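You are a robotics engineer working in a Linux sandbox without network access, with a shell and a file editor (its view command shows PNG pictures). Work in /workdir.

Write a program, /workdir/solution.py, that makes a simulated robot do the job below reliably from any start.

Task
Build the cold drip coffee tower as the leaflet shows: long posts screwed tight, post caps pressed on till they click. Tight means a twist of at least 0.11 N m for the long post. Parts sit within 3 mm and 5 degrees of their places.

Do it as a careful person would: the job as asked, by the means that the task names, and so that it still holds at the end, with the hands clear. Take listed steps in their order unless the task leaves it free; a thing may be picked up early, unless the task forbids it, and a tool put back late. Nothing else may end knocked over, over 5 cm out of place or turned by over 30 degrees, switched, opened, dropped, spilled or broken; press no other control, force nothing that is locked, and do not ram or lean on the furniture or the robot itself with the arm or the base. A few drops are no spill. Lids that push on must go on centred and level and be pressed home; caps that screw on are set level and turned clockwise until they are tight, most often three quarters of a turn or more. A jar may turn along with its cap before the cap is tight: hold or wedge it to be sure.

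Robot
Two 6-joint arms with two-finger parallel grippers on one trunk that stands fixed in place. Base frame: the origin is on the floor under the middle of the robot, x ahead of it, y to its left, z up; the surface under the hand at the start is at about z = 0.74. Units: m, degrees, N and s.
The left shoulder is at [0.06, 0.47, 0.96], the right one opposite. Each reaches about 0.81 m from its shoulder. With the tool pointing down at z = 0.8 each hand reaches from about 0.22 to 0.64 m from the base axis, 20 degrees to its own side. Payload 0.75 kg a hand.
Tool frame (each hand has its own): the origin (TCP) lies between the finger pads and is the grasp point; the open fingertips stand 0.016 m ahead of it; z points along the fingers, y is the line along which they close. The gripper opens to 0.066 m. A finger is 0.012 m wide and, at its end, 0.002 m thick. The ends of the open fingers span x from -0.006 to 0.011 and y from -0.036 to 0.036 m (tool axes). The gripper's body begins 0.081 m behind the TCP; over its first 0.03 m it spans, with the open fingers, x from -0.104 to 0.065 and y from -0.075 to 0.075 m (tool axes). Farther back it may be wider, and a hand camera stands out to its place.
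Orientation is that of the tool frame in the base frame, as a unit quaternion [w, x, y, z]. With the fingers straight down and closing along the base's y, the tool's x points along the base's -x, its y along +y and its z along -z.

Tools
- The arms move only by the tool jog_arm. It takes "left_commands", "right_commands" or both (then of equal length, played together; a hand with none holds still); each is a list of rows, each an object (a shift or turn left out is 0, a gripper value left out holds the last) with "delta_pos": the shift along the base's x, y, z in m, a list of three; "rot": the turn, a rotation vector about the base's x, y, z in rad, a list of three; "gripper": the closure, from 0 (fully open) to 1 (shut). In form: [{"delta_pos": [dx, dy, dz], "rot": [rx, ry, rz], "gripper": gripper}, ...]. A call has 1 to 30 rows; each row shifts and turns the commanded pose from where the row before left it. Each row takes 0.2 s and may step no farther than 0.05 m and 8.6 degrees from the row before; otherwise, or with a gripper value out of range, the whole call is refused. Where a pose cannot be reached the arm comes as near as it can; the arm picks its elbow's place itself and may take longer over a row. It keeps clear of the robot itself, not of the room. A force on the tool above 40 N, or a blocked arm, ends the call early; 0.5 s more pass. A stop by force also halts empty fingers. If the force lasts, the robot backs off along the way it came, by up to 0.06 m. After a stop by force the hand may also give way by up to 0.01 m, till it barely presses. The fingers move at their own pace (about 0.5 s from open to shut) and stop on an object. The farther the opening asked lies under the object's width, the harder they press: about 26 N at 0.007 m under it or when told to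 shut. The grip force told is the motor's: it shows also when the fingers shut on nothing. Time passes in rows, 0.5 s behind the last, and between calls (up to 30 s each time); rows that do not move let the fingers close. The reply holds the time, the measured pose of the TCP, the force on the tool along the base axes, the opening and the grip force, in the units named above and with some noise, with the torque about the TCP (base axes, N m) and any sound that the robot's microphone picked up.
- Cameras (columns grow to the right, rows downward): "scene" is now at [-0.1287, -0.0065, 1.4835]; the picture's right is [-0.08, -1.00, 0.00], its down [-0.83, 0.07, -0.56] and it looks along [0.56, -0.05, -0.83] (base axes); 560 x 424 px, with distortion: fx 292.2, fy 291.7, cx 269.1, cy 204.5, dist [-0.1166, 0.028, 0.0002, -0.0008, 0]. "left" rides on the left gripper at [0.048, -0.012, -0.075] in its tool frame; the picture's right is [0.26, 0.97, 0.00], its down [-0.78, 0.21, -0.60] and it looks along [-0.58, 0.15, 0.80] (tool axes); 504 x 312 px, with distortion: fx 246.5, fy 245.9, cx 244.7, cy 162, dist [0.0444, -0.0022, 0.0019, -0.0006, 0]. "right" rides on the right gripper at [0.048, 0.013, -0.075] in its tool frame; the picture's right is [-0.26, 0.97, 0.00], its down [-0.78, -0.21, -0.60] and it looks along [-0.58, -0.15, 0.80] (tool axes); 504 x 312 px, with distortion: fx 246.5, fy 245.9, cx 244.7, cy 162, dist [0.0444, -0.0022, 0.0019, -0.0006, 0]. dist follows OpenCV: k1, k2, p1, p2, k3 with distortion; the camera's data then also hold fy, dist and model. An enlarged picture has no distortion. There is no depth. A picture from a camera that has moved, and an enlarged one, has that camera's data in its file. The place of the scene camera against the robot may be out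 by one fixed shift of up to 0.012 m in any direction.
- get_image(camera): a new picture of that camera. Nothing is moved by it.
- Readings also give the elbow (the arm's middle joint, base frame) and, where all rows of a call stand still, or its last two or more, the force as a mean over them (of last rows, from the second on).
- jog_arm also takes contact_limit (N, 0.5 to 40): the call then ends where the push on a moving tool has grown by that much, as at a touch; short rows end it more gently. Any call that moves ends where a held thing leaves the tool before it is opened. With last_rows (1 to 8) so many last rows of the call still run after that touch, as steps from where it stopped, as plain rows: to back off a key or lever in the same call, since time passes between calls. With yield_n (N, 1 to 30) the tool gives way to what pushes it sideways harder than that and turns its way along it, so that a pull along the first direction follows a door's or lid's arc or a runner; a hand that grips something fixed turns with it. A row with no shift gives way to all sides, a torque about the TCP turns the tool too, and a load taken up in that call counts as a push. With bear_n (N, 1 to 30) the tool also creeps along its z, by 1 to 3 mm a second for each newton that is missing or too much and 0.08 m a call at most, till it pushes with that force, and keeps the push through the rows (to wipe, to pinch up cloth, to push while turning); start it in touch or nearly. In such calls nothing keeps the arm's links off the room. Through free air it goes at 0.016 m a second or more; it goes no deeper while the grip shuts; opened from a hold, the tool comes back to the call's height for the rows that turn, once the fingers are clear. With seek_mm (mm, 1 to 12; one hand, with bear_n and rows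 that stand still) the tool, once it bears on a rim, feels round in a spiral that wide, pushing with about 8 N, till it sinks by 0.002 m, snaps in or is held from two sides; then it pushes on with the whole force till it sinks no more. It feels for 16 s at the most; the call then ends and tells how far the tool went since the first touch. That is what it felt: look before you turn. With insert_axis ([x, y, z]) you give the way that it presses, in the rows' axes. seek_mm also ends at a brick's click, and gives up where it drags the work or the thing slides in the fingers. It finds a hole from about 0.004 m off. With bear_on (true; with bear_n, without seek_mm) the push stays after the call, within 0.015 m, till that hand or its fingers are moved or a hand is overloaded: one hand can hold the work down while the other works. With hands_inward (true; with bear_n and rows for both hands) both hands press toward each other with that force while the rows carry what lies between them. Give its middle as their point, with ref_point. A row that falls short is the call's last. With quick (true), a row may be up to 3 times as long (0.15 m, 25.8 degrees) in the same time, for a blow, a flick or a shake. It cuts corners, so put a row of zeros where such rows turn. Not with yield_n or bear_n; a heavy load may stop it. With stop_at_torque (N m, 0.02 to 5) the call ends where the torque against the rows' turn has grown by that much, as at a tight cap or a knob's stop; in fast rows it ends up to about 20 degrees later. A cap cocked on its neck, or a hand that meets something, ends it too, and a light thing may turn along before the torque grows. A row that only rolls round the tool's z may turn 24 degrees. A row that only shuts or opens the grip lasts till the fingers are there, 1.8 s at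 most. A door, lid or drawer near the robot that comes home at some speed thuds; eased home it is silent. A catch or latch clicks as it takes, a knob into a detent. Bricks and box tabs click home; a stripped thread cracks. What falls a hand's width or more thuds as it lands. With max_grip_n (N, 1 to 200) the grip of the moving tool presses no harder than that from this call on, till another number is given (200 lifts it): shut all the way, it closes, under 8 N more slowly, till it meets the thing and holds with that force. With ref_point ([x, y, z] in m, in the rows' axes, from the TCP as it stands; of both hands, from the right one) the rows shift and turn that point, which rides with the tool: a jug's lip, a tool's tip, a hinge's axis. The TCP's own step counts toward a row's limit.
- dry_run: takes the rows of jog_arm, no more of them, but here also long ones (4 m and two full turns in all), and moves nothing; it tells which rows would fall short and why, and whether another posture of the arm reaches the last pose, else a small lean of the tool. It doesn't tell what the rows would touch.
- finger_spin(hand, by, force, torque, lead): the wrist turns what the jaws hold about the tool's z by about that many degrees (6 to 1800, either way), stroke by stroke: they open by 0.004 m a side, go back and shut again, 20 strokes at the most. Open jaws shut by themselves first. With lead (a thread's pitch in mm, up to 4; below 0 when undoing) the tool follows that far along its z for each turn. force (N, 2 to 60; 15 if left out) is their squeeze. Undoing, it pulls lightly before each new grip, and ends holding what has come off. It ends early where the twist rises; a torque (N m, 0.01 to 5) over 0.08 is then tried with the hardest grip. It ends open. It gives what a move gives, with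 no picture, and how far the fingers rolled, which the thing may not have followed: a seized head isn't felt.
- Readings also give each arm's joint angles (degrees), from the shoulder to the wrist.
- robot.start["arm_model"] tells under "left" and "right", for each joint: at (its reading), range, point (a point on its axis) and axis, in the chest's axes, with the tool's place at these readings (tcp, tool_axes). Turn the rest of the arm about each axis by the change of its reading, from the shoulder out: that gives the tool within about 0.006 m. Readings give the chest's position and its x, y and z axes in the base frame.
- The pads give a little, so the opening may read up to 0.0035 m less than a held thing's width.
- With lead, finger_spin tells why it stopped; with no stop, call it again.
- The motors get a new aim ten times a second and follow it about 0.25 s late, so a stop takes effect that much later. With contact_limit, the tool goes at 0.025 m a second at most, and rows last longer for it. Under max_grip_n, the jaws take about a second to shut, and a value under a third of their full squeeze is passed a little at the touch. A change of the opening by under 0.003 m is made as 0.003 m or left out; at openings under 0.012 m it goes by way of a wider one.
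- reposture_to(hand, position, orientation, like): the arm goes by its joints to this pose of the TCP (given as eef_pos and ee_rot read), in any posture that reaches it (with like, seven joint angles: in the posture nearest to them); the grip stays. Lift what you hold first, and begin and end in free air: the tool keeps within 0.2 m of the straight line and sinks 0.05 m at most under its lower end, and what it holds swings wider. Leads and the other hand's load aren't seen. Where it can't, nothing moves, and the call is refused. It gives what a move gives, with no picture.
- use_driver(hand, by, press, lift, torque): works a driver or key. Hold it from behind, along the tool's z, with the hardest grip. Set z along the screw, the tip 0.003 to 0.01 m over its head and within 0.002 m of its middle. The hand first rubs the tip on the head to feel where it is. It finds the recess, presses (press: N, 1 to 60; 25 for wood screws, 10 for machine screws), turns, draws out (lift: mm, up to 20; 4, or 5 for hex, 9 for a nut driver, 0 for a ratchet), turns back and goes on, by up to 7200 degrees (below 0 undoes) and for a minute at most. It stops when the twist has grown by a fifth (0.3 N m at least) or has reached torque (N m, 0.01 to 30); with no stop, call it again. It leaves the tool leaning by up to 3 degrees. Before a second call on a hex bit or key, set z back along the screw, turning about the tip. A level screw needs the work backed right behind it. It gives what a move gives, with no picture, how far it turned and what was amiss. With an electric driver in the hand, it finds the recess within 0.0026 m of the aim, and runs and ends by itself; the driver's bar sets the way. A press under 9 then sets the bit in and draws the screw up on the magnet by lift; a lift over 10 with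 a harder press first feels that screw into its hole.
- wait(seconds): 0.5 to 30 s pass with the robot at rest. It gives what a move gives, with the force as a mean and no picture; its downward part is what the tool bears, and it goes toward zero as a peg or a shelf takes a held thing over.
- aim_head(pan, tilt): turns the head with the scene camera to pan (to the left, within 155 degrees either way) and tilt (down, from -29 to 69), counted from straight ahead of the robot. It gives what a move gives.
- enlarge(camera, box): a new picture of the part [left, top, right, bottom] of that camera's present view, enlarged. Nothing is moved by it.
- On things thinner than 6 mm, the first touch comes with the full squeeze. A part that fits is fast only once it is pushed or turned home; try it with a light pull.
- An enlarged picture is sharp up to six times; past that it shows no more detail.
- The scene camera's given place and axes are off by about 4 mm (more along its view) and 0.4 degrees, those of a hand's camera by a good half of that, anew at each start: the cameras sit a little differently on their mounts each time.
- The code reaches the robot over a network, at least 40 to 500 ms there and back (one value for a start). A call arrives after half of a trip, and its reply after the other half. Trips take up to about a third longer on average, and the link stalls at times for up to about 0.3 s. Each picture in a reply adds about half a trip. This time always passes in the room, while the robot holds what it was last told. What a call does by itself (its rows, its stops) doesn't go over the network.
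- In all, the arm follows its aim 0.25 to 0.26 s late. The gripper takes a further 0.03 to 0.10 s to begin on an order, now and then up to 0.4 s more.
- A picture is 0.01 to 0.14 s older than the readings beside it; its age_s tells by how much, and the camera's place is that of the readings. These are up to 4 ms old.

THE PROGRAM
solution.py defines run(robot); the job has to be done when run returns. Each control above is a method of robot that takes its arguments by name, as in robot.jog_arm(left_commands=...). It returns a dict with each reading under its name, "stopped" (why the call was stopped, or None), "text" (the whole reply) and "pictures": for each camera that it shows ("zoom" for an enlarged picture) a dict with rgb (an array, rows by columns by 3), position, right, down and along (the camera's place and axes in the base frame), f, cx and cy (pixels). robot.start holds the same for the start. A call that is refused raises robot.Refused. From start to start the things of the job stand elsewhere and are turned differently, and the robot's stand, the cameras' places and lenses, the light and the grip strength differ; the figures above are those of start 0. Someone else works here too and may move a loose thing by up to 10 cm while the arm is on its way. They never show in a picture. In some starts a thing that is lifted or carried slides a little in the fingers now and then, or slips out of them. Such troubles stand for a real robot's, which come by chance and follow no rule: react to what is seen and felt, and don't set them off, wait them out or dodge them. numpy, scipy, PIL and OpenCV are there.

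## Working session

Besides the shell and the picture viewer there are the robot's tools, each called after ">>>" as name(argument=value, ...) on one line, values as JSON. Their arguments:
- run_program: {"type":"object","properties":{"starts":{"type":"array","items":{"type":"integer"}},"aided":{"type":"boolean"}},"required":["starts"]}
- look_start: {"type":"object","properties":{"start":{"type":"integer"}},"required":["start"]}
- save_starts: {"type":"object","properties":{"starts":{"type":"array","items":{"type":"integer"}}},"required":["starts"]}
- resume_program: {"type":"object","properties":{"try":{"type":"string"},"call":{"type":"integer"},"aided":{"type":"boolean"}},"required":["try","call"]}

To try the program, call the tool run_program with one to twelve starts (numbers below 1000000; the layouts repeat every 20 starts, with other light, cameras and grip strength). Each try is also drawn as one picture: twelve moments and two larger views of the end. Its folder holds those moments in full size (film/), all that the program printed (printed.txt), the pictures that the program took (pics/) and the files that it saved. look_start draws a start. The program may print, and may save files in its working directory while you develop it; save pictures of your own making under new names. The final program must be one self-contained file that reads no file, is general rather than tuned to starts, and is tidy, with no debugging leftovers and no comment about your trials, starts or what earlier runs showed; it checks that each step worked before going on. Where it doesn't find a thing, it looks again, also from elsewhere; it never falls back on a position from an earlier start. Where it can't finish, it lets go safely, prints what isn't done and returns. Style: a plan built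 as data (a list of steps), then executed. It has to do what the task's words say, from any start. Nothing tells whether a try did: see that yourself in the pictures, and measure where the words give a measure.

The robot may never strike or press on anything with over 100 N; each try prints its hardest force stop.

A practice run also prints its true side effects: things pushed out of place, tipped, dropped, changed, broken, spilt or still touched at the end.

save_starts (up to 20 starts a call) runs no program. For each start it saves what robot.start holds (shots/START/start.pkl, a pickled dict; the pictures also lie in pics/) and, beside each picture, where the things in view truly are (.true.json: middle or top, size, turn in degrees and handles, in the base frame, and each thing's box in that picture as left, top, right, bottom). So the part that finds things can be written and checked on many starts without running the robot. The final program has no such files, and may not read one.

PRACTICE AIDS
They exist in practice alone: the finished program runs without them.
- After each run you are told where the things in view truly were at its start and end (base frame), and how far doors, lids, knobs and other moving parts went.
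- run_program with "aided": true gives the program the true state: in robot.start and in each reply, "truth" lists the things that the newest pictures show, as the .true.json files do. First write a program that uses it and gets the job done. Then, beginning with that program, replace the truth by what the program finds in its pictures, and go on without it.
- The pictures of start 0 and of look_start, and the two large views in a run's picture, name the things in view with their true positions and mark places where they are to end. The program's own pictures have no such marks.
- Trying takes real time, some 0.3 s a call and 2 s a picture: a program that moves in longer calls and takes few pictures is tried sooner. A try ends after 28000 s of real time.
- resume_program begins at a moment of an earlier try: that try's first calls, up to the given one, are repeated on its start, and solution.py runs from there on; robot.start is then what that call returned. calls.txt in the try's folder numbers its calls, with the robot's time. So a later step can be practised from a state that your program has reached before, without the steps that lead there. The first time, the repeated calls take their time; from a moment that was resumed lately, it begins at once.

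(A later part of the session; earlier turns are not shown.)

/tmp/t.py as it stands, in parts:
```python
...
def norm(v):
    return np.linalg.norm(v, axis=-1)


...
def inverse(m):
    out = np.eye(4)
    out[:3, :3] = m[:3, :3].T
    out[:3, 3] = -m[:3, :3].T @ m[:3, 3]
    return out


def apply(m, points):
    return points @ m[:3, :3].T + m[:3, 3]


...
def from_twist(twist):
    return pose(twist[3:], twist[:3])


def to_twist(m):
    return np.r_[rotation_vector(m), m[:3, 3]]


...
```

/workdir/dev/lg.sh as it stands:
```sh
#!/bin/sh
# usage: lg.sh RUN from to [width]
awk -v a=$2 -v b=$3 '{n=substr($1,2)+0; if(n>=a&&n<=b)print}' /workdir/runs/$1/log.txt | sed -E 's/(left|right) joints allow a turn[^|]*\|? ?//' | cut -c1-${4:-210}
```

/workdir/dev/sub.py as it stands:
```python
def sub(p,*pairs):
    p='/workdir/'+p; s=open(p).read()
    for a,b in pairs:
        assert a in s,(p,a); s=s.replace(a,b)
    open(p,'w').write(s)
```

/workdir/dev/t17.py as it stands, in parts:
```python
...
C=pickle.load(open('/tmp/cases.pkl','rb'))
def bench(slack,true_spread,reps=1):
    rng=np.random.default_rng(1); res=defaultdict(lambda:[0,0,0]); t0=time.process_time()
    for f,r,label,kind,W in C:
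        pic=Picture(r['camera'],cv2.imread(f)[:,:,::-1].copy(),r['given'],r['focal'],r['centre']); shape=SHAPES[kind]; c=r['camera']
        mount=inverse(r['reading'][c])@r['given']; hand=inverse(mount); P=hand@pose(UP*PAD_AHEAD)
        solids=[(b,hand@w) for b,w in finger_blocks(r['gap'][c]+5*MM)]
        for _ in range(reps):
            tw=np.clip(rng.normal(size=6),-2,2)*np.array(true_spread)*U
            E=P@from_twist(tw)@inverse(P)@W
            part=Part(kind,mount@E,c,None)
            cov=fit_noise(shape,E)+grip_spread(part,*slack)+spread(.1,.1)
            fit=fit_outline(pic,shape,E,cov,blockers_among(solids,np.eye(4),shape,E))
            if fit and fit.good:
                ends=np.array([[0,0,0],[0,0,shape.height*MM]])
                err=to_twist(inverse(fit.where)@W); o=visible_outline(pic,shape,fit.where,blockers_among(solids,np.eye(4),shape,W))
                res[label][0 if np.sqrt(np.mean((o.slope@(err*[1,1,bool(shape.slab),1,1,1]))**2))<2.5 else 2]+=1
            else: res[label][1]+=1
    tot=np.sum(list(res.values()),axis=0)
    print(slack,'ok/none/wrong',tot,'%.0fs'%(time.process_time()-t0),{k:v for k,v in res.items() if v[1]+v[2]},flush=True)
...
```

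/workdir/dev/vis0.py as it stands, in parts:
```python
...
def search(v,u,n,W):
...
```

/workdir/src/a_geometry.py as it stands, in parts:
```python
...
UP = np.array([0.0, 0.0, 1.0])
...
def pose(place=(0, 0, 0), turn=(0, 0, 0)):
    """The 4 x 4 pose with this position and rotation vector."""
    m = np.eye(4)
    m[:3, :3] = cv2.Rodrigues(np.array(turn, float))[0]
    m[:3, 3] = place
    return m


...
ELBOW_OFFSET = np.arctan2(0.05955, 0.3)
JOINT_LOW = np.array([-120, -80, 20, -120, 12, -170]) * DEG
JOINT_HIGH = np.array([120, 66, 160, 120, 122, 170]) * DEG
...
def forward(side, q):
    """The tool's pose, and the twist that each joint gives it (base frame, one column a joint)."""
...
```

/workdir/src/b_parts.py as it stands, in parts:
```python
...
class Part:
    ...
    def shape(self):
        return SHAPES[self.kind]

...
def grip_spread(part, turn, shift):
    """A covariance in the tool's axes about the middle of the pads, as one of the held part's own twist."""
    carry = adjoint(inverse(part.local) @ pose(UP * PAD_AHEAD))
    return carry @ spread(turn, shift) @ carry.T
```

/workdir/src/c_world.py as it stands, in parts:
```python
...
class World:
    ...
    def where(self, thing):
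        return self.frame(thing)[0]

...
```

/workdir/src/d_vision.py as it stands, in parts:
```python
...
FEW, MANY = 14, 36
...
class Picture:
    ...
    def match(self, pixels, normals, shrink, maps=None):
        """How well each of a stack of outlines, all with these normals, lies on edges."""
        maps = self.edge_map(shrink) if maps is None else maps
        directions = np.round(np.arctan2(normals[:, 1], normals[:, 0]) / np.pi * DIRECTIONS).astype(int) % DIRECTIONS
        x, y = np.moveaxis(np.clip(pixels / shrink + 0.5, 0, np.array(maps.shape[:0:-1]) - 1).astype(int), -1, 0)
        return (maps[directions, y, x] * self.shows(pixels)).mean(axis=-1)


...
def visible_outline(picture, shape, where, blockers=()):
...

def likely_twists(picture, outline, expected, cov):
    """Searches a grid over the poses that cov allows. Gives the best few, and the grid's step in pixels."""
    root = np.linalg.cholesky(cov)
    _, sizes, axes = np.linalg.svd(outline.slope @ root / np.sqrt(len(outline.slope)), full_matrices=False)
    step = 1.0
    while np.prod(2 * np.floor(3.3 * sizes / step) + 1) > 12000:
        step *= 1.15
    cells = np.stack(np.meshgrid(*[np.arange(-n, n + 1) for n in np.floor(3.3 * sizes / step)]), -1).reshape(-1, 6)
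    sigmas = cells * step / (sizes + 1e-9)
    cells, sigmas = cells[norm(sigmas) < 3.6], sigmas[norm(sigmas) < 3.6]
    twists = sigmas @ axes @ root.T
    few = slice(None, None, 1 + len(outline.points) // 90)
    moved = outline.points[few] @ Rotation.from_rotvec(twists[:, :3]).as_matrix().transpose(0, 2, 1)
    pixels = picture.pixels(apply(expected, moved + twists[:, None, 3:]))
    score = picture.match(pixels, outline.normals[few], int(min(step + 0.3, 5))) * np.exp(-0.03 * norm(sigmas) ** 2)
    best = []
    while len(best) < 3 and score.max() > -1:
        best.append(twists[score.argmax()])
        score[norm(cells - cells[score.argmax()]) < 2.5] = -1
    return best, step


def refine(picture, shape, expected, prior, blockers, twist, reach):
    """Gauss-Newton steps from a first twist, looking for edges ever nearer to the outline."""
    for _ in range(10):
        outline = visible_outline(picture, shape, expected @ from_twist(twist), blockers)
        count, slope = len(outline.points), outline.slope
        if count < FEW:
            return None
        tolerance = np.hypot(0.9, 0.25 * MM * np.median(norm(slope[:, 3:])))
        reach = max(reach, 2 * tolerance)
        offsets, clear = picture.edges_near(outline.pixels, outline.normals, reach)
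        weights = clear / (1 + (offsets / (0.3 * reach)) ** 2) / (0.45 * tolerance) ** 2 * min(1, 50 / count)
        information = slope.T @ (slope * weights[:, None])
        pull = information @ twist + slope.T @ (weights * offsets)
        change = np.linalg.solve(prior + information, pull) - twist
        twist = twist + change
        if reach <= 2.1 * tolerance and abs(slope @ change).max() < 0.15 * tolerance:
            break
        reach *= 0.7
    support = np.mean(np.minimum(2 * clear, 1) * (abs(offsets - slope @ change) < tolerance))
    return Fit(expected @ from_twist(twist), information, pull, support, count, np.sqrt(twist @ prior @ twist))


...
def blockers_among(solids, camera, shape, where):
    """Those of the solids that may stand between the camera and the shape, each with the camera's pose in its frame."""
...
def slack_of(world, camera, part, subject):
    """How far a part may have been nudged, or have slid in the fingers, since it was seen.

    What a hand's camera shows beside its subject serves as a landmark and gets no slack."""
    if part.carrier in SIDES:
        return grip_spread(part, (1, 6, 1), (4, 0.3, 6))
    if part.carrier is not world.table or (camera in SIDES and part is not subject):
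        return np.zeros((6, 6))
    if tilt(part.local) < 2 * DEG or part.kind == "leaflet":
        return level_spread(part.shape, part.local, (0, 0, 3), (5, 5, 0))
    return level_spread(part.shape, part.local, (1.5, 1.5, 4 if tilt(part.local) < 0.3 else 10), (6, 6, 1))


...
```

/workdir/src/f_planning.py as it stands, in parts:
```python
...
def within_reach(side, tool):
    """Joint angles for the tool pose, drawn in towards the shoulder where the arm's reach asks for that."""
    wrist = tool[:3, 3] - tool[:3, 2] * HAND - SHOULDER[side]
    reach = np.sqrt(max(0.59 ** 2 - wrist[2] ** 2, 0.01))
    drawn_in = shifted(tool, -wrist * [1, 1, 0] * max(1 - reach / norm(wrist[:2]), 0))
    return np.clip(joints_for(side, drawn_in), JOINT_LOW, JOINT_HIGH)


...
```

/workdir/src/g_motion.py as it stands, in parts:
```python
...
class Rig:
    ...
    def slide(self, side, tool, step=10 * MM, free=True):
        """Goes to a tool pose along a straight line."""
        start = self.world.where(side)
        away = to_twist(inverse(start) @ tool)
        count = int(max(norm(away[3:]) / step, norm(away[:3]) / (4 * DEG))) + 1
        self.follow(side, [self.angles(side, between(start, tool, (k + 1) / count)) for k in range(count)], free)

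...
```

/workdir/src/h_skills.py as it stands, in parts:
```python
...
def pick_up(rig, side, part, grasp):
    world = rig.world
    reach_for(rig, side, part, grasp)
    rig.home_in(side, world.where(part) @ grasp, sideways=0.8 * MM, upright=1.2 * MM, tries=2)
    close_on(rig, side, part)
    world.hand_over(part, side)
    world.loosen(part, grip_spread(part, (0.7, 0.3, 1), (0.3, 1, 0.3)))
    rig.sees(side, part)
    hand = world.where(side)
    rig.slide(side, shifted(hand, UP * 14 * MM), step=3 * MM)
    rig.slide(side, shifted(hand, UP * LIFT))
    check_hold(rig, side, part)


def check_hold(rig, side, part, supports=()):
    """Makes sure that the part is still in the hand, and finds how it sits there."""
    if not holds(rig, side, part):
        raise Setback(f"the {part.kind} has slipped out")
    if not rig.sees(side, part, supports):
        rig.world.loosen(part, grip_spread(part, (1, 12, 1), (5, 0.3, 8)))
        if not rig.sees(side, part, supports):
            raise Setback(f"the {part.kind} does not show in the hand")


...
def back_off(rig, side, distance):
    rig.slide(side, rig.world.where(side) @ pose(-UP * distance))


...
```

```bash
cd /workdir && cat > dev/t18.py <<'EOF'
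exec(open('/workdir/dev/t17.py').read().split("if __name__")[0])
def likely_twists(picture, shape, expected, cov, blockers, count):
    outline = visible_outline(picture, shape, expected, blockers)
    if len(outline.points) < FEW:
        return []
    root = np.linalg.cholesky(cov)
    _, sizes, axes = np.linalg.svd(outline.slope @ root / np.sqrt(len(outline.slope)), full_matrices=False)
    step = 1.0
    while np.prod(2 * np.floor(3.3 * sizes / step) + 1) > (CELLS if count>1 else CELLS2):
        step *= 1.15
    cells = np.stack(np.meshgrid(*[np.arange(-n, n + 1) for n in np.floor(3.3 * sizes / step)]), -1).reshape(-1, 6)
    sigmas = cells * step / (sizes + 1e-9)
    cells, sigmas = cells[norm(sigmas) < 3.6], sigmas[norm(sigmas) < 3.6]
    twists = sigmas @ axes @ root.T
    few = slice(None, None, 1 + len(outline.points) // 90)
    moved = outline.points[few] @ Rotation.from_rotvec(twists[:, :3]).as_matrix().transpose(0, 2, 1)
    pixels = picture.pixels(apply(expected, moved + twists[:, None, 3:]))
    score = picture.match(pixels, outline.normals[few], int(np.clip(SH*step + 0.3,1, CAP))) * np.exp(-0.03 * norm(sigmas) ** 2)
    best = []
    for _ in range(count):
        if score.max() > -1:
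            best.append((twists[score.argmax()], step))
            score[norm(cells - cells[score.argmax()]) < APART] = -1
    if step > FINE:
        narrowed = np.linalg.inv(np.linalg.inv(cov) + outline.slope.T @ outline.slope / len(outline.slope) / (NAR * step) ** 2)
        best = [(to_twist(from_twist(a) @ from_twist(b)), s) for a, _ in best
                for b, s in likely_twists(picture, shape, expected @ from_twist(a), narrowed, blockers, 1)]
    return best
def fit_outline(picture, shape, expected, cov, blockers=()):
    outline = visible_outline(picture, shape, expected, blockers)
    if len(outline.points) < FEW:
        return None
    doubt = np.sqrt(np.percentile(((outline.slope @ cov) * outline.slope).sum(axis=1), 80))
    starts = [(np.zeros(6), min(3 * doubt, 6))]
    if doubt > 2:
        starts += [(twist, min(2 + 2 * step, 14)) for twist,step in likely_twists(picture, shape, expected, cov, blockers, N)]
    fits = [refine(picture, shape, expected, np.linalg.inv(cov), blockers, *start) for start in starts]
    return max(filter(None, fits), default=None,
               key=lambda fit: (fit.support - 0.4) * fit.count ** 0.25 - 0.006 * fit.surprise ** 2)
T=(2.5,7,1.5,4,1.0,6)
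for cfg in sys.argv[1:]:
    CELLS,CELLS2,SH,CAP,APART,FINE,NAR,N=12000,3200,1,5,2.5,99,.4,3
    exec(cfg); print(cfg)
    for slack in (((2,6,2),(4,.8,6)),((3,12,3),(5,1.2,8))): bench(slack,T,3)
EOF
export OMP_NUM_THREADS=1 OPENBLAS_NUM_THREADS=1; (timeout 550 python3 dev/t18.py "CAP=12" "CAP=12;SH=.6" "CAP=12;SH=.6;N=6;APART=1.8" > /tmp/a1.txt & timeout 550 python3 dev/t18.py "CAP=12;SH=.6;FINE=5" "CAP=12;SH=.6;FINE=5;N=6;APART=1.8" "CAP=20;SH=.4;FINE=5;N=6;APART=1.8" > /tmp/a2.txt; wait); cat /tmp/a1.txt /tmp/a2.txt | cut -c1-300
```

```text
CAP=12
((2, 6, 2), (4, 0.8, 6)) ok/none/wrong [280  27  23] 16s {'long post': [28, 2, 6], 'long post end': [25, 4, 1], 'carafe': [8, 4, 3], 'shelf': [52, 2, 0], 'filter cup': [22, 4, 1], 'stem filter': [17, 4, 3], 'short post end': [14, 1, 0], 'short post': [35, 1, 6], 'water cup': [10, 5, 3]}
((3, 12, 3), (5, 1.2, 8)) ok/none/wrong [228  57  45] 17s {'long post': [20, 7, 9], 'long post end': [9, 10, 11], 'carafe': [3, 6, 6], 'filter cup': [18, 9, 0], 'stem filter': [14, 5, 5], 'short post end': [10, 4, 1], 'short post': [32, 2, 8], 'cap': [45, 2, 1], 'water cup': [5, 10, 3], 'lid': [18, 
CAP=12;SH=.6
((2, 6, 2), (4, 0.8, 6)) ok/none/wrong [289  14  27] 17s {'long post': [26, 4, 6], 'long post end': [24, 2, 4], 'carafe': [9, 0, 6], 'filter cup': [24, 2, 1], 'stem filter': [20, 1, 3], 'short post end': [14, 0, 1], 'short post': [39, 2, 1], 'cap': [47, 0, 1], 'water cup': [12, 2, 4], 'lid': [20, 1,
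((3, 12, 3), (5, 1.2, 8)) ok/none/wrong [261  34  35] 18s {'long post': [25, 2, 9], 'long post end': [20, 3, 7], 'carafe': [3, 5, 7], 'filter cup': [20, 7, 0], 'stem filter': [15, 3, 6], 'short post end': [12, 2, 1], 'short post': [40, 2, 0], 'cap': [45, 1, 2], 'water cup': [9, 7, 2], 'lid': [18, 2,
CAP=12;SH=.6;N=6;APART=1.8
((2, 6, 2), (4, 0.8, 6)) ok/none/wrong [301   8  21] 25s {'long post': [28, 3, 5], 'long post end': [27, 1, 2], 'carafe': [10, 0, 5], 'filter cup': [26, 1, 0], 'stem filter': [20, 1, 3], 'short post end': [14, 0, 1], 'short post': [41, 0, 1], 'water cup': [12, 2, 4]}
((3, 12, 3), (5, 1.2, 8)) ok/none/wrong [270  25  35] 26s {'long post': [25, 2, 9], 'long post end': [24, 1, 5], 'carafe': [3, 4, 8], 'filter cup': [20, 6, 1], 'stem filter': [15, 3, 6], 'short post end': [12, 2, 1], 'short post': [41, 1, 0], 'cap': [47, 0, 1], 'water cup': [9, 6, 3], 'lid': [20, 0,
CAP=12;SH=.6;FINE=5
((2, 6, 2), (4, 0.8, 6)) ok/none/wrong [291  14  25] 18s {'long post': [26, 4, 6], 'long post end': [25, 2, 3], 'carafe': [9, 0, 6], 'filter cup': [24, 2, 1], 'stem filter': [20, 1, 3], 'short post': [39, 2, 1], 'cap': [47, 0, 1], 'water cup': [12, 2, 4], 'lid': [20, 1, 0]}
((3, 12, 3), (5, 1.2, 8)) ok/none/wrong [286  17  27] 23s {'long post': [25, 3, 8], 'long post end': [25, 3, 2], 'carafe': [11, 2, 2], 'filter cup': [25, 1, 1], 'stem filter': [18, 2, 4], 'short post end': [14, 0, 1], 'short post': [38, 0, 4], 'cap': [45, 1, 2], 'water cup': [12, 4, 2], 'lid': [19, 
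CAP=12;SH=.6;FINE=5;N=6;APART=1.8
((2, 6, 2), (4, 0.8, 6)) ok/none/wrong [303   8  19] 26s {'long post': [28, 3, 5], 'long post end': [28, 1, 1], 'carafe': [10, 0, 5], 'filter cup': [26, 1, 0], 'stem filter': [20, 1, 3], 'short post': [41, 0, 1], 'water cup': [12, 2, 4]}
((3, 12, 3), (5, 1.2, 8)) ok/none/wrong [295   8  27] 34s {'long post': [28, 1, 7], 'long post end': [26, 0, 4], 'carafe': [12, 1, 2], 'filter cup': [25, 0, 2], 'stem filter': [17, 2, 5], 'short post end': [14, 0, 1], 'short post': [40, 0, 2], 'cap': [47, 0, 1], 'water cup': [12, 4, 2], 'lid': [20, 
CAP=20;SH=.4;FINE=5;N=6;APART=1.8
((2, 6, 2), (4, 0.8, 6)) ok/none/wrong [287  17  26] 28s {'long post': [27, 3, 6], 'long post end': [22, 2, 6], 'carafe': [8, 2, 5], 'filter cup': [21, 5, 1], 'stem filter': [22, 1, 1], 'short post end': [14, 0, 1], 'short post': [39, 1, 2], 'water cup': [12, 3, 3], 'lid': [20, 0, 1]}
((3, 12, 3), (5, 1.2, 8)) ok/none/wrong [287   9  34] 34s {'long post': [29, 0, 7], 'long post end': [22, 0, 8], 'carafe': [9, 0, 6], 'filter cup': [24, 2, 1], 'stem filter': [17, 3, 4], 'short post end': [12, 0, 3], 'short post': [37, 1, 4], 'water cup': [14, 3, 1]}
```

```bash
cd /workdir && python3 - <<'EOF'
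s=open('dev/t17.py').read()
s=s.replace("            else: res[label][1]+=1","""                if VERB and np.sqrt(np.mean((o.slope@(err*[1,1,bool(shape.slab),1,1,1]))**2))>=2.5:
                    ref=refine(pic,shape,E,np.linalg.inv(cov),blockers_among(solids,np.eye(4),shape,E),to_twist(inverse(E)@W),2)
                    print(label,r['call'],'got %.2f/%d/%.1f'%(fit.support,fit.count,fit.surprise),'ref %.2f/%d/%.1f'%(ref.support,ref.count,ref.surprise),np.round(err/U,1))
            else: res[label][1]+=1""").replace("def bench","VERB=0\ndef bench")
open('dev/t17.py','w').write(s)
EOF
sed -i 's/for slack in (((2,6,2),(4,.8,6)),((3,12,3),(5,1.2,8)))/for slack in (((2,6,2),(4,.8,6)),((3,12,3),(5,1.2,8)))[:2-VERB]/' dev/t18.py; OMP_NUM_THREADS=1 timeout 550 python3 dev/t18.py "CAP=12;SH=.6;FINE=5;N=6;APART=1.8;VERB=1" | cut -c1-200
```

```text
CAP=12;SH=.6;FINE=5;N=6;APART=1.8;VERB=1
long post 256 got 0.72/64/1.6 ref 0.97/68/2.2 [ 0.6  3.4 -0.3 -5.   1.  -4.5]
long post 256 got 0.70/95/2.8 ref 0.97/68/2.3 [-0.2 -1.2  1.2  1.5 -0.2  6.4]
stem filter 527 got 0.81/91/1.5 ref 0.94/102/2.5 [ 0.5 -0.4  1.5 -3.5 -1.1 -5.2]
carafe 316 got 0.68/129/3.2 ref 0.96/129/3.5 [-2.5 -0.   2.2 -0.3 -3.1  0.9]
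carafe 316 got 0.74/128/2.6 ref 0.96/129/3.5 [-2.8  0.  -1.4 -0.5 -3.3  1.2]
stem filter 465 got 0.70/125/3.0 ref 0.85/144/2.4 [-6.6  4.1  2.6 -5.5 -8.6  4.4]
water cup 837 got 0.71/149/1.7 ref 0.91/149/2.0 [ 1.5 -1.4  2.7  0.2  0.2  0.2]
stem filter 513 got 0.69/158/1.2 ref 0.91/157/1.6 [-1.3  0.9  4.  -1.2 -2.2  0.8]
long post 74 got 0.73/93/2.8 ref 0.90/92/2.9 [-0.6  0.8  1.9 -0.6 -0.5  1.5]
long post 198 got 0.76/89/1.8 ref 0.87/91/2.6 [ 1.  -1.7 -0.4 -0.8 -0.6  2.5]
carafe 304 got 0.68/129/2.7 ref 0.91/129/2.2 [-2.7  2.6 -0.9 -3.3 -3.4  0.3]
long post 297 got 0.75/66/0.9 ref 0.93/94/3.2 [ -1.6  -6.9   1.   11.6  -2.4 -11.9]
water cup 976 got 0.69/129/2.8 ref 0.89/135/2.6 [-2.   2.1  2.3 -1.  -0.9 -0.3]
long post end 190 got 0.72/70/2.4 ref 0.95/86/4.2 [10.3 -7.5 -2.7 15.4 20.7  8.6]
carafe 309 got 0.71/132/2.0 ref 0.94/133/2.3 [ 3.5  0.5 -0.3 -0.1  2.  -0. ]
carafe 309 got 0.76/134/3.0 ref 0.94/133/2.8 [ 3.6  0.4 -0.6 -0.1  1.9 -0.1]
short post 515 got 0.71/85/2.4 ref 0.92/93/2.9 [ 6.6 -3.6 -3.3  3.5  5.   0.3]
water cup 814 got 0.69/145/1.2 ref 0.88/145/1.2 [ 2.   0.6 -0.7 -0.3  1.3  0.2]
water cup 814 got 0.64/151/2.7 ref 0.87/145/2.7 [-3.4 -3.7  2.8  1.4 -2.9 -0.9]
((2, 6, 2), (4, 0.8, 6)) ok/none/wrong [303   8  19] 27s {'long post': [28, 3, 5], 'long post end': [28, 1, 1], 'carafe': [10, 0, 5], 'filter cup': [26, 1, 0], 'stem filter': [20, 1, 3], 'short post':
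```

```bash
cd /workdir && cat > dev/t19.py <<'EOF'
exec(open('/workdir/dev/t17.py').read().split("if __name__")[0])
def narrowed(cov, outline, pixels):
    return np.linalg.inv(np.linalg.inv(cov) + outline.slope.T @ outline.slope / len(outline.slope) / pixels ** 2)
def likely_twists(picture, shape, expected, cov, blockers, count):
    outline = visible_outline(picture, shape, expected, blockers)
    if len(outline.points) < FEW:
        return [], 1
    root = np.linalg.cholesky(cov)
    _, sizes, axes = np.linalg.svd(outline.slope @ root / np.sqrt(len(outline.slope)), full_matrices=False)
    step = 1.0
    while np.prod(2 * np.floor(3.3 * sizes / step) + 1) > 12000:
        step *= 1.15
    cells = np.stack(np.meshgrid(*[np.arange(-n, n + 1) for n in np.floor(3.3 * sizes / step)]), -1).reshape(-1, 6)
    sigmas = cells * step / (sizes + 1e-9)
    cells, sigmas = cells[norm(sigmas) < 3.6], sigmas[norm(sigmas) < 3.6]
    twists = sigmas @ axes @ root.T
    few = slice(None, None, 1 + len(outline.points) // 90)
    moved = outline.points[few] @ Rotation.from_rotvec(twists[:, :3]).as_matrix().transpose(0, 2, 1)
    pixels = picture.pixels(apply(expected, moved + twists[:, None, 3:]))
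    score = picture.match(pixels, outline.normals[few], int(np.clip(SH*step + 0.3,1, CAP))) * np.exp(-0.03 * norm(sigmas) ** 2)
    best = []
    while len(best)<count and score.max() > -1:
        best.append(twists[score.argmax()])
        score[norm(cells - cells[score.argmax()]) < APART] = -1
    return best, step
def fit_outline(picture, shape, expected, cov, blockers=()):
    outline = visible_outline(picture, shape, expected, blockers)
    if len(outline.points) < FEW:
        return None
    def merit(fit): return (fit.support - 0.4) * fit.count ** 0.25 - 0.006 * fit.surprise ** 2
    doubt = np.sqrt(np.percentile(((outline.slope @ cov) * outline.slope).sum(axis=1), 80))
    prior=np.linalg.inv(cov)
    fits=[refine(picture, shape, expected, prior, blockers, np.zeros(6), min(3 * doubt, 6))]
    centre, wide = expected, cov
    for k in range(ROUNDS if doubt>2 else 0):
        twists, step = likely_twists(picture, shape, centre, wide, blockers, N)
        fits += [refine(picture, shape, expected, prior, blockers, to_twist(inverse(expected)@centre@from_twist(t)), min(2+2*step,14)) for t in twists]
        best=max(filter(None,fits),default=None,key=merit)
        if best is None or best.support>GOOD: break
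        centre, wide = best.where, narrowed(cov, outline, doubt*NAR**(k+1))
    return max(filter(None, fits), default=None, key=merit)
T=(2.5,7,1.5,4,1.0,6)
for cfg in sys.argv[1:]:
    SH,CAP,APART,NAR,N,ROUNDS,GOOD=.6,12,1.8,.4,4,3,.86
    exec(cfg); print(cfg)
    for slack in (((2,6,2),(4,.8,6)),((3,12,3),(5,1.2,8))): bench(slack,T,3)
EOF
export OMP_NUM_THREADS=1 OPENBLAS_NUM_THREADS=1; (timeout 550 python3 dev/t19.py "N=4" "N=3;APART=2.5" "N=6" > /tmp/a1.txt & timeout 550 python3 dev/t19.py "NAR=.25" "NAR=.6;ROUNDS=4" "NAR=.5;ROUNDS=4;N=3" > /tmp/a2.txt; wait); cat /tmp/a1.txt /tmp/a2.txt | cut -c1-260
```

```text
N=4
((2, 6, 2), (4, 0.8, 6)) ok/none/wrong [327   2   1] 25s {'long post': [35, 1, 0], 'short post': [41, 1, 0], 'water cup': [17, 0, 1]}
((3, 12, 3), (5, 1.2, 8)) ok/none/wrong [314   2  14] 28s {'long post': [34, 1, 1], 'long post end': [28, 0, 2], 'carafe': [12, 0, 3], 'filter cup': [26, 0, 1], 'stem filter': [18, 0, 6], 'short post end': [14, 1, 0], 'water cup': [17, 0, 1]}
N=3;APART=2.5
((2, 6, 2), (4, 0.8, 6)) ok/none/wrong [318   5   7] 22s {'long post': [31, 2, 3], 'long post end': [28, 2, 0], 'stem filter': [22, 0, 2], 'short post': [41, 1, 0], 'water cup': [16, 0, 2]}
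((3, 12, 3), (5, 1.2, 8)) ok/none/wrong [308   4  18] 25s {'long post': [33, 1, 2], 'long post end': [29, 0, 1], 'carafe': [10, 0, 5], 'filter cup': [24, 1, 2], 'stem filter': [18, 0, 6], 'short post end': [14, 1, 0], 'cap': [47, 0, 1], 'water cup': [16, 1, 1]
N=6
((2, 6, 2), (4, 0.8, 6)) ok/none/wrong [328   1   1] 32s {'long post': [34, 1, 1]}
((3, 12, 3), (5, 1.2, 8)) ok/none/wrong [314   2  14] 36s {'long post': [34, 1, 1], 'long post end': [29, 0, 1], 'carafe': [11, 0, 4], 'filter cup': [25, 0, 2], 'stem filter': [19, 0, 5], 'short post end': [14, 1, 0], 'water cup': [17, 0, 1]}
NAR=.25
((2, 6, 2), (4, 0.8, 6)) ok/none/wrong [325   1   4] 25s {'long post': [34, 1, 1], 'long post end': [28, 0, 2], 'water cup': [17, 0, 1]}
((3, 12, 3), (5, 1.2, 8)) ok/none/wrong [314   2  14] 28s {'long post': [33, 1, 2], 'long post end': [27, 0, 3], 'carafe': [12, 1, 2], 'stem filter': [20, 0, 4], 'short post end': [14, 0, 1], 'water cup': [16, 0, 2]}
NAR=.6;ROUNDS=4
((2, 6, 2), (4, 0.8, 6)) ok/none/wrong [326   2   2] 27s {'long post': [35, 1, 0], 'stem filter': [22, 0, 2], 'short post': [41, 1, 0]}
((3, 12, 3), (5, 1.2, 8)) ok/none/wrong [315   1  14] 30s {'long post': [33, 1, 2], 'long post end': [28, 0, 2], 'carafe': [13, 0, 2], 'stem filter': [18, 0, 6], 'water cup': [16, 0, 2]}
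NAR=.5;ROUNDS=4;N=3
((2, 6, 2), (4, 0.8, 6)) ok/none/wrong [326   3   1] 23s {'long post': [35, 1, 0], 'long post end': [29, 1, 0], 'short post': [41, 1, 0], 'water cup': [17, 0, 1]}
((3, 12, 3), (5, 1.2, 8)) ok/none/wrong [314   2  14] 27s {'long post': [34, 1, 1], 'long post end': [28, 0, 2], 'carafe': [12, 0, 3], 'filter cup': [26, 0, 1], 'stem filter': [19, 0, 5], 'short post end': [14, 1, 0], 'short post': [41, 0, 1], 'water cup': [17
```

```bash
cd /workdir && cat > /tmp/e.py <<'EOF'
import sys; sys.path.insert(0,'/workdir/dev')
from sub import sub
sub('src/d_vision.py',
('''def likely_twists(picture, outline, expected, cov):
    """Searches a grid over the poses that cov allows. Gives the best few, and the grid's step in pixels."""
''','''def grid_search(picture, outline, centre, cov):
    """Tries a grid of the poses that cov allows around the centre. Gives the best few, and the grid's step in pixels."""
'''),
('''    pixels = picture.pixels(apply(expected, moved + twists[:, None, 3:]))
    score = picture.match(pixels, outline.normals[few], int(min(step + 0.3, 5))) * np.exp(-0.03 * norm(sigmas) ** 2)
    best = []
    while len(best) < 3 and score.max() > -1:
        best.append(twists[score.argmax()])
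        score[norm(cells - cells[score.argmax()]) < 2.5] = -1
''','''    pixels = picture.pixels(apply(centre, moved + twists[:, None, 3:]))
    shrink = int(np.clip(0.6 * step + 0.3, 1, 12))
    score = picture.match(pixels, outline.normals[few], shrink) * np.exp(-0.03 * norm(sigmas) ** 2)
    best = []
    while len(best) < 4 and score.max() > -1:
        best.append(centre @ from_twist(twists[score.argmax()]))
        score[norm(cells - cells[score.argmax()]) < 1.8] = -1
'''),
('''def refine(picture, shape, expected, prior, blockers, twist, reach):
    """Gauss-Newton steps from a first twist, looking for edges ever nearer to the outline."""
''','''def refine(picture, shape, expected, prior, blockers, start, reach):
    """Gauss-Newton steps from a first pose, looking for edges ever nearer to the outline."""
    twist = to_twist(inverse(expected) @ start)
'''),
('''    starts = [(np.zeros(6), min(3 * doubt, 6))]
    if doubt > 2:
        twists, step = likely_twists(picture, outline, expected, cov)
        starts += [(twist, min(2 + 2 * step, 14)) for twist in twists]
    fits = [refine(picture, shape, expected, np.linalg.inv(cov), blockers, *start) for start in starts]
    return max(filter(None, fits), default=None,
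               key=lambda fit: (fit.support - 0.4) * fit.count ** 0.25 - 0.006 * fit.surprise ** 2)
''','''    prior, centre = np.linalg.inv(cov), expected
    best = refine(picture, shape, expected, prior, blockers, expected, min(3 * doubt, 6))
    for narrowing in (0, 2.5, 6) if doubt > 2 else ():
        nearby = np.linalg.inv(prior + outline.slope.T @ outline.slope / len(outline.slope) * (narrowing / doubt) ** 2)
        starts, step = grid_search(picture, outline, centre, nearby)
        fits = [refine(picture, shape, expected, prior, blockers, start, min(2 + 2 * step, 14)) for start in starts]
        best = max(filter(None, [best, *fits]), default=None,
                   key=lambda fit: (fit.support - 0.4) * fit.count ** 0.25 - 0.006 * fit.surprise ** 2)
        if best is None or not 0.4 < best.support < 0.86:
            break
        centre, outline = best.where, visible_outline(picture, shape, best.where, blockers)
    return best
'''),
('return grip_spread(part, (1, 6, 1), (4, 0.3, 6))','return grip_spread(part, (2, 6, 2), (4, 0.8, 6))'))
sub('src/h_skills.py',
('grip_spread(part, (1, 12, 1), (5, 0.3, 8))','grip_spread(part, (2.5, 10, 2.5), (4, 1, 6))'),
('grip_spread(part, (0.7, 0.3, 1), (0.3, 1, 0.3))','grip_spread(part, (1, 0.3, 1), (0.3, 1, 0.3))'),
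('''    rig.slide(side, rig.world.where(side) @ pose(-UP * distance))
''','''    rig.slide(side, forward(side, within_reach(side, rig.world.where(side) @ pose(-UP * distance)))[0])
'''))
sub('src/a_geometry.py',('JOINT_LOW = np.array([-120, -80, 20,','JOINT_LOW = np.array([-120, -80, 25,'))
EOF
python3 /tmp/e.py; grep -n "likely_twists\|refine(" src/*.py; OMP_NUM_THREADS=1 timeout 550 python3 dev/t17.py | cut -c1-200;  sh dev/lg.sh 017_start22 470 575 200 | grep -v "CALL jog_arm {} $" | grep -v " move "
```

```text
src/d_vision.py:151:def refine(picture, shape, expected, prior, blockers, start, reach):
src/d_vision.py:181:    best = refine(picture, shape, expected, prior, blockers, expected, min(3 * doubt, 6))
src/d_vision.py:185:        fits = [refine(picture, shape, expected, prior, blockers, start, min(2 + 2 * step, 14)) for start in starts]
((1, 6, 1), (4, 0.3, 6)) ok/none/wrong [291  28  11] 31s {'long post': [32, 2, 2], 'long post end': [25, 2, 3], 'carafe': [10, 2, 3], 'shelf': [48, 6, 0], 'filter cup': [26, 1, 0], 'stem filter': [21,
((2, 6, 2), (4, 0.8, 6)) ok/none/wrong [328   1   1] 25s {'stem filter': [23, 0, 1], 'short post': [41, 1, 0]}
((3, 12, 3), (5, 1.2, 8)) ok/none/wrong [312   1  17] 28s {'long post': [33, 0, 3], 'long post end': [28, 0, 2], 'carafe': [10, 0, 5], 'stem filter': [18, 0, 6], 'short post end': [14, 0, 1], 'water c
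[474 671] look scene 1400 mat:0.90/124/0.5 MOVED leafle:0.86/48/3.8 base:1.00/110/0.2 shelf:0.99/251/0.3 shelf:1.00/139/0.6 longpo:1.00/46/0.4 longpo:0.89/47/0.3 shortp:0.96/98/0.7 shortp:0.95/98/0.3 
[474 671] SURVEY lost [] tower 6 base [458   8 768] | shelf [ 498 -335  756] | stem fi [612 343 755] t98 | short p [ 522 -158  798] | short p [ 523 -218  797] | cap [473 247 760] | cap [ 375 -163  760
[474 671] SEATED? stem filter [ 335.55 -109.2  -100.4 ] 98.7 stem filter true [0.605, 0.348, 0.752] tilt 99 yaw 98.0 est-true [ 7.4 -5.4  3.5] tilt 98.7
[474 671] LEG stem filter left RELAY cost 25.8 grasp lean 110 from [582. 340. 760.] [-14.  54.  61.   5.  54. -21.] to [335. 160. 768.] [-50.  33. 102. -11.  37.  49.]
[477 684] look scene 1534 *stemfi:0.90/192/0.9
[478 684] look left 448 *stemfi:0.99/139/1.4
[481 687] look scene 1534 *stemfi:0.88/168/0.8
[482 687] look left 375 *stemfi:0.95/136/0.9
[485 691] look scene 1534 
[486 691] look left 362 *stemfi:0.97/114/1.4
[486 691] look scene 1534 *stemfi:0.88/140/0.9
[489 696] look scene 1526 
[490 696] look left 362 *stemfi:0.98/112/1.2
[490 696] look scene 1526 *stemfi:0.92/143/1.3
[490 696] picked [ 1.09  0.38  0.13 -0.64 -0.51  0.47] 0.0129 stem filter true [0.607, 0.348, 0.789] tilt 99 yaw 97.0 est-true [ 7.4 -5.6  3.3] tilt 98.5
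[492 702] look scene 1666 
[493 702] look left 362 base:1.00/32/1.8 MOVED *stemfi:0.92/121/2.5
[493 702] look scene 1666 MOVED *stemfi:0.78/37/1.1
[500 712] look scene 1668 *stemfi:0.80/184/1.9
[501 712] look left 460 *stemfi:0.93/130/1.5 base:1.00/20/0.8
[510 718] look scene 1400 mat:0.92/124/0.5 !leafle:0.94/32/4.6 base:1.00/111/0.2 shelf:0.99/251/0.1 shelf:1.00/139/0.4 longpo:0.98/46/0.3 longpo:0.96/47/0.5 shortp:0.95/98/0.4 shortp:0.94/98/0.3 water
[510 718] SURVEY lost [] tower 6 base [458   8 768] | shelf [ 498 -335  756] | stem fi [335 129 763] t99 | short p [ 522 -158  798] | short p [ 524 -219  797] | cap [474 247 760] | cap [ 375 -163  761
[510 718] SEATED? stem filter [143.01 129.47 -92.69] 99.6 stem filter true [0.329, 0.132, 0.76] tilt 99 yaw 3.0 est-true [ 6.1 -3.4  2.7] tilt 99.6
[510 718] LEG stem filter right RELAY cost 16.9 grasp lean 60 from [334. 159. 768.] [ 58.  53.  72.  47.  29. -71.] to [ 343. -311.  751.] [  4.  40. 104.  41.  86.  27.]
[514 735] look scene 1681 *stemfi:0.84/208/0.6
[515 735] look right 563 *stemfi:0.91/145/1.5
[518 739] look scene 1681 *stemfi:0.82/163/0.4
[519 739] look right 514 *stemfi:0.93/141/1.8
[522 743] look scene 1681 
[523 743] look right 504 *stemfi:0.87/82/2.9
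[523 743] look scene 1681 *stemfi:0.77/150/2.4
[526 747] look scene 1666 
[527 747] look right 501 *stemfi:0.95/84/2.2
[527 747] look scene 1666 *stemfi:0.82/150/3.0
[527 747] picked [-0.58  0.36 -0.24 -0.69 -1.57 -0.29] 0.0129 stem filter true [0.329, 0.131, 0.793] tilt 98 yaw 2.0 est-true [ 4.7 -3.7  3.8] tilt 99.2
[528 750] CALL jog_arm {} stopped in row 5 (right hand): the held thing left the tool; the commanded pose is now the measured one
[528 750] SETBACK put on: stem filter the right arm was stopped: stopped in row 5 (right hand): the held thing left the tool; the commanded pose is now the measured one
[532 755] STEP put on: stem filter cpu 77
[541 760] look scene 1400 mat:0.92/124/0.4 MOVED leafle:0.93/40/2.0 base:1.00/109/0.2 shelf:0.99/251/0.3 shelf:1.00/139/0.4 longpo:1.00/46/0.2 longpo:0.91/47/0.3 shortp:0.93/98/0.5 shortp:0.93/98/0.4 
[541 760] SURVEY lost [] tower 6 base [458   8 768] | shelf [ 498 -335  756] | stem fi [335 149 782] | short p [ 522 -158  798] | short p [ 524 -219  797] | cap [474 247 760] | cap [ 375 -163  761] | 
[541 760] SEATED? stem filter [ 132.91  128.72 -109.43] 0.1 stem filter true [0.329, 0.153, 0.779] tilt 0 yaw -11.0 est-true [ 5.5 -3.8  3.3] tilt 0.1
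[541 760] LEG stem filter left  cost 4.5 grasp lean 20 from [335. 149. 751.] [-42.  21. 115. -27.  33.  69.] to [457.  10. 861.] [-49.  40.  56.   1.  63.  -2.]
[544 772] look scene 1514 *stemfi:0.89/170/0.5
[545 772] look left 502 *stemfi:0.92/167/0.6 base:1.00/26/0.5
[548 776] look scene 1514 *stemfi:0.92/122/0.4
[549 776] look left 419 *stemfi:0.94/167/1.0 base:1.00/21/0.6
[554 782] look scene 1514 
[555 782] look left 400 base:1.00/23/1.1 *stemfi:0.95/167/1.0
[555 782] look scene 1514 *stemfi:0.93/107/1.0
[558 786] look scene 1513 
[559 786] look left 402 base:1.00/40/0.8 !waterc:0.42/19/1.2 *stemfi:0.90/166/0.6
[559 786] look scene 1513 *stemfi:0.94/103/1.2
[559 786] picked [ 0.13  0.43  0.1  -0.37  0.5  -0.49] 0.0129 stem filter true [0.33, 0.154, 0.814] tilt 1 yaw -10.0 est-true [ 5.7 -3.8  3.1] tilt 1.2
[561 791] look scene 1257 *base:1.00/109/0.3 *filter:0.99/105/0.3
[562 791] look left 359 longpo:0.83/36/1.6 lid:0.87/119/0.9 shelf:1.00/37/1.2 *filter:0.96/45/1.2 MOVED *stemfi:0.91/146/2.5
[562 791] look scene 1257 *stemfi:0.94/118/1.3
[564 795] look scene 1260 *base:1.00/111/0.3 *filter:0.96/120/0.5
[565 795] look left 352 shortp:0.85/30/0.5 longpo:0.88/34/0.2 lid:0.88/132/0.6 shelf:1.00/55/0.4 *filter:0.99/105/0.4 *stemfi:0.93/148/1.3
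[565 795] look scene 1260 *stemfi:0.97/118/0.9
[570 802] aligned [-0.69 -0.02 -0.15 -0.34 -2.74 56.83]
[571 805] stage 44 [ 0.56  0.07 -0.08 -0.87  1.86 40.33]
[572 807] stage 32 [ 0.57  0.07 -0.08 -0.63  2.36 31.33]
[573 810] stage 12 [0.31 0.09 0.02 0.16 1.68 8.85]
[574 812] stage -5 [-0.17  0.    0.    0.26  0.66 -0.49]
```

```bash
cd /workdir && sh dev/lg.sh 017_start22 862 925 200 | grep -v "CALL jog_arm {} $" | grep -v " move " | sed 's/cap true/T/'; echo; sh dev/lg.sh 017_start25 788 812 200 | grep -v "CALL jog_arm {} $" | grep -v " move "| sed 's/cap true/T/'
```

```text
[863 1168] look scene 1260 *base:1.00/113/0.4
[864 1168] look right 351 shelf:0.99/91/0.5 shelf:0.99/77/0.6 *base:1.00/41/0.3 carafe:0.95/19/0.2 filter:1.00/32/0.2 *cap:0.93/80/1.6
[864 1168] look scene 1260 *cap:1.00/25/0.6
[864 1168] down [ 0.15 -0.62  0.16  0.87 -0.03 -0.36]
[869 1174] look scene 1260 *base:1.00/113/0.4 *cap:0.98/60/1.0
[870 1174] look right 451 shelf:1.00/84/0.5 shelf:0.95/127/0.6 *base:1.00/48/0.5 carafe:0.95/19/0.4 filter:1.00/33/0.3 *cap:0.94/81/1.0
[870 1174] SEATED? second cap [ 0.22 -0.39 -0.28] 0.1 T [0.451, -0.057, 0.965] tilt 0 yaw -36.0 est-true [ 3.7 -3.6  4.4] tilt 0.1
[870 1174] STEP press home: second cap cpu 118
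[872 1178] look scene 1260 *base:1.00/111/0.4 *cap:0.95/62/1.0
[873 1178] look right 450 shelf:0.98/133/1.2 shelf:1.00/43/0.6 filter:0.97/38/0.6 *cap:0.99/81/1.0
[880 1189] press 4 20 [ 0.65 -0.58 -0.2 ] [0.0, 0.2, 8.5] T [0.451, -0.056, 0.965] tilt 1 yaw -35.0 est-true [ 3.7 -4.7  4.3] tilt 0.1
[881 1190] press 7 20 [-0.25 -1.63 -0.49] [-1.4, -2.5, 12.6] T [0.451, -0.057, 0.965] tilt 6 yaw -35.0 est-true [ 3.7 -3.7  4.3] tilt 0.1
[882 1192] press 10 20 [-1.25 -2.1  -0.79] [0.1, -0.4, 17.1] T [0.45, -0.057, 0.965] tilt 8 yaw -35.0 est-true [ 4.7 -3.7  4.3] tilt 0.1
[883 1193] press 13 20 [-1.71 -2.16 -0.88] [5.7, 4.9, 25.0] T [0.45, -0.057, 0.965] tilt 8 yaw -36.0 est-true [ 4.7 -3.7  4.3] tilt 0.1
[884 1194] press 16 20 [-2.25 -2.47 -1.07] [4.6, 5.9, 28.5] T [0.449, -0.057, 0.965] tilt 8 yaw -36.0 est-true [ 5.7 -3.7  4.3] tilt 0.1
[885 1196] press 18 20 [-2.44 -2.56 -1.07] [-1.3, -1.6, 25.3] T [0.449, -0.058, 0.965] tilt 8 yaw -36.0 est-true [ 5.7 -2.7  4.3] tilt 0.1
[889 1201] look scene 1260 *base:0.99/111/0.3 *cap:0.98/60/0.9
[890 1201] look right 456 shelf:0.98/135/0.7 shelf:1.00/46/0.2 filter:0.95/39/0.3 *cap:0.99/81/0.6
[890 1201] SETBACK press home: second cap the cap has not clicked home
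[894 1207] STEP press home: second cap cpu 119
[903 1212] look scene 1400 mat:0.89/130/0.3 leafle:1.00/35/1.1 base:0.99/113/0.1 shelf:1.00/204/0.3 shelf:0.98/122/0.5 waterc:0.93/162/0.6 carafe:0.84/63/0.4 filter:0.96/81/0.5 stemfi:0.98/54/0.4 lid:
[903 1212] SURVEY lost [] tower 12 base [458   9 768] | water c [342 -64 787] | lid [ 441 -164  765]
[905 1221] look scene 1260 *base:1.00/113/0.2 *cap:0.98/62/0.9
[906 1221] look right 448 shelf:1.00/138/0.3 shelf:1.00/48/0.3 filter:1.00/35/0.2 *cap:0.97/81/0.8
[912 1230] press 4 20 [0.5  0.91 0.31] [0.4, -0.3, 9.4] T [0.452, -0.055, 0.965] tilt 0 yaw -40.0 est-true [ 2.5 -5.4  4.3] tilt 0.2
[913 1232] press 7 20 [-0.16 -1.01 -0.58] [0.3, 1.2, 13.7] T [0.452, -0.057, 0.965] tilt 3 yaw -40.0 est-true [ 2.5 -3.4  4.3] tilt 0.2
[914 1233] press 10 20 [-2.08 -0.41 -1.07] [1.4, -0.2, 17.9] T [0.45, -0.056, 0.965] tilt 7 yaw -40.0 est-true [ 4.5 -4.4  4.3] tilt 0.2
[915 1234] press 13 20 [-1.44 -1.01 -1.27] [6.1, 9.1, 27.1] T [0.451, -0.057, 0.964] tilt 6 yaw -40.0 est-true [ 3.5 -3.4  5.3] tilt 0.2
[916 1236] CALL jog_arm {} heard: snap
[916 1236] press 16 20 [-1.49 -1.42 -1.57] [4.0, 5.9, 28.4] T [0.45, -0.057, 0.964] tilt 4 yaw -40.0 est-true [ 4.5 -3.4  5.3] tilt 0.2
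[920 1241] look scene 1260 *base:1.00/113/0.2 *cap:0.97/60/0.9
[921 1241] look right 456 shelf:0.97/134/0.6 shelf:1.00/46/0.3 filter:1.00/39/0.2 *cap:0.95/66/0.9
[921 1241] SEATED? second cap [0.07 0.   0.41] 0.2 T [0.451, -0.057, 0.964] tilt 0 yaw -40.0 est-true [ 3.5 -3.7  4. ] tilt 0.2
[921 1241] STEP put on: water cup cpu 123

[789 987] look scene 1449 *base:1.00/141/0.5 *cap:0.95/62/1.3
[790 987] look left 443 shelf:1.00/75/1.2 shelf:0.97/109/2.0 *base:1.00/37/1.0 carafe:0.94/17/0.6 *cap:0.92/81/1.6
[790 987] SEATED? second cap [0.04 0.13 0.1 ] 0.6 T [0.427, 0.039, 0.965] tilt 0 yaw 5.0 est-true [-4.4  1.8  4.3] tilt 0.6
[790 987] STEP press home: second cap cpu 102
[792 990] look scene 1449 *base:1.00/141/0.4 *cap:0.94/66/0.9
[793 990] look left 496 shelf:0.89/130/1.3 shelf:0.96/50/1.5 *base:1.00/14/0.7 *cap:0.94/68/1.5
[799 1000] press 4 20 [-1.45 -1.4   0.05] [4.8, -3.8, 10.7] T [0.427, 0.039, 0.965] tilt 2 yaw 5.0 est-true [-4.4  1.8  4.3] tilt 0.6
[800 1001] press 7 20 [-1.46  0.86 -0.93] [-3.0, 2.1, 12.9] T [0.427, 0.04, 0.965] tilt 7 yaw 5.0 est-true [-4.4  0.8  4.3] tilt 0.6
[801 1002] press 10 20 [-1.85  0.96 -1.14] [-2.6, 1.6, 15.4] T [0.427, 0.04, 0.965] tilt 7 yaw 5.0 est-true [-4.4  0.8  4.3] tilt 0.6
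[802 1003] press 13 20 [-2.27  1.03 -1.33] [5.0, -7.4, 25.3] T [0.426, 0.04, 0.964] tilt 7 yaw 5.0 est-true [-3.4  0.8  5.3] tilt 0.6
[803 1005] press 16 20 [-1.82  0.46 -1.46] [9.1, -12.1, 32.1] T [0.427, 0.04, 0.964] tilt 7 yaw 5.0 est-true [-4.4  0.8  5.3] tilt 0.6
[804 1006] press 18 20 [-1.88  0.62 -1.55] [5.8, -7.5, 31.0] T [0.427, 0.04, 0.964] tilt 7 yaw 5.0 est-true [-4.4  0.8  5.3] tilt 0.6
[805 1007] CALL jog_arm {} heard: snap | stops so far: 1, the hardest at 40 N | stopped in row 3 (left hand): the force on the tool passed its limit at 40 N (the readings are from after the stop); the
[805 1007] press 20 20 [-2.58  0.11 -0.28] [-0.2, 0.6, 0.8] T [0.426, 0.039, 0.964] tilt 0 yaw 5.0 est-true [-3.4  1.8  5.3] tilt 0.6
[809 1012] look scene 1449 *base:1.00/141/0.4 *cap:0.95/60/1.5
[810 1012] look left 487 shelf:0.91/144/1.0 shelf:0.88/48/0.7 filter:0.92/16/1.0 *cap:0.90/66/1.4
[810 1012] SEATED? second cap [ 0.05 -0.06  0.52] 0.4 T [0.427, 0.039, 0.964] tilt 0 yaw 5.0 est-true [-4.5  1.8  3.7] tilt 0.4
[810 1012] STEP put on: water cup cpu 103
```

```bash
cd /workdir && for r in runs/015_* runs/017_*; do echo "$r"; grep -E "\] press |heard: snap" $r/log.txt | python3 -c "
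import sys,re
out=[];snap=False
for l in sys.stdin:
    if 'snap' in l: snap=True; continue
    m=re.search(r'press (\d+) (\d+) \[(.*?)\] \[(.*?)\].*?tilt (\d+)',l)
    f=int(m[1]); F=eval(m[4]); o=[float(v) for v in m[3].split()]
    if f==4: out.append('\n   lean %s (%.1f,%.1f)'%(m[2],o[0],o[1]))
    out.append('%d:t%s/%.0f%s'%(f,m[5],F[2],' SNAP (%.1f,%.1f)'%(o[0],o[1]) if snap else '')); snap=False
print(' '.join(out)[1:])"; done
```

```text
runs/015_start0
   lean 10 (-0.5,1.9) 4:t3/9 7:t5/11 10:t7/13 13:t3/27 SNAP (-0.2,1.8) 
   lean 10 (-1.3,-1.1) 4:t2/6 7:t1/17 10:t6/17 13:t7/27 16:t4/29 SNAP (-1.4,-1.0)
runs/015_start1
   lean 20 (0.8,-0.5) 4:t1/10 7:t4/17 10:t8/21 13:t8/26 16:t7/29 18:t1/27 SNAP (-1.6,0.3) 
   lean 10 (-2.2,-2.2) 4:t4/5 7:t6/16 10:t6/21 13:t3/23 SNAP (-2.0,-1.4)
runs/015_start2

runs/015_start4
   lean 10 (-1.3,0.3) 4:t4/7 7:t8/18 10:t9/15 13:t2/30 SNAP (-1.2,0.5) 
   lean 10 (1.0,0.7) 4:t0/11 7:t3/13 10:t2/22 SNAP (-1.1,-0.4)
runs/015_start6

runs/015_start9
   lean 20 (1.6,0.3) 4:t1/8 7:t3/15 10:t1/16 SNAP (-0.2,1.0) 
   lean 10 (-0.8,0.2) 4:t3/13 7:t6/15 10:t6/23 13:t3/25 SNAP (-1.0,-0.5)
runs/017_start22
   lean 20 (0.8,-0.8) 4:t1/9 7:t0/14 SNAP (0.3,-0.1) 
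   lean 20 (0.7,-0.6) 4:t1/8 7:t6/13 10:t8/17 13:t8/25 16:t8/28 18:t8/25 
   lean 20 (0.5,0.9) 4:t0/9 7:t3/14 10:t7/18 13:t6/27 16:t4/28 SNAP (-1.5,-1.4)
runs/017_start23
   lean 20 (-0.4,-0.2) 4:t1/12 7:t1/18 10:t6/15 13:t4/22 SNAP (-2.6,-1.0) 
   lean 0 (1.3,-0.2) 4:t1/14 7:t1/14 10:t1/22 13:t1/19 SNAP (-0.1,-0.5)
runs/017_start25
   lean 20 (-0.3,0.8) 4:t1/15 7:t2/17 10:t6/17 13:t4/24 SNAP (-1.9,-1.2) 
   lean 20 (-1.4,-1.4) 4:t2/11 7:t7/13 10:t7/15 13:t7/25 16:t7/32 18:t7/31 20:t0/1 SNAP (-2.6,0.1)
runs/017_start26
   lean 0 (0.1,-1.5) 4:t1/10 7:t1/20 10:t3/20 13:t2/28 SNAP (-0.2,-2.1) 
   lean 0 (-1.1,-1.9) 4:t1/10 7:t0/20 10:t1/19 13:t0/23 SNAP (-0.7,-1.9)
runs/017_start27
   lean 0 (-1.4,-0.2) 4:t1/13 7:t1/19 SNAP (-1.1,-0.1) 
   lean 20 (1.7,1.4) 4:t0/8 7:t3/13 10:t1/18 SNAP (-0.7,0.1)
runs/017_start28
   lean 20 (3.5,0.1) 4:t1/12 7:t5/18 10:t1/24 SNAP (1.2,0.1) 
   lean 10 (0.9,-0.3) 4:t1/8 7:t6/19 10:t6/17 13:t4/27 SNAP (-1.2,-0.8)
```

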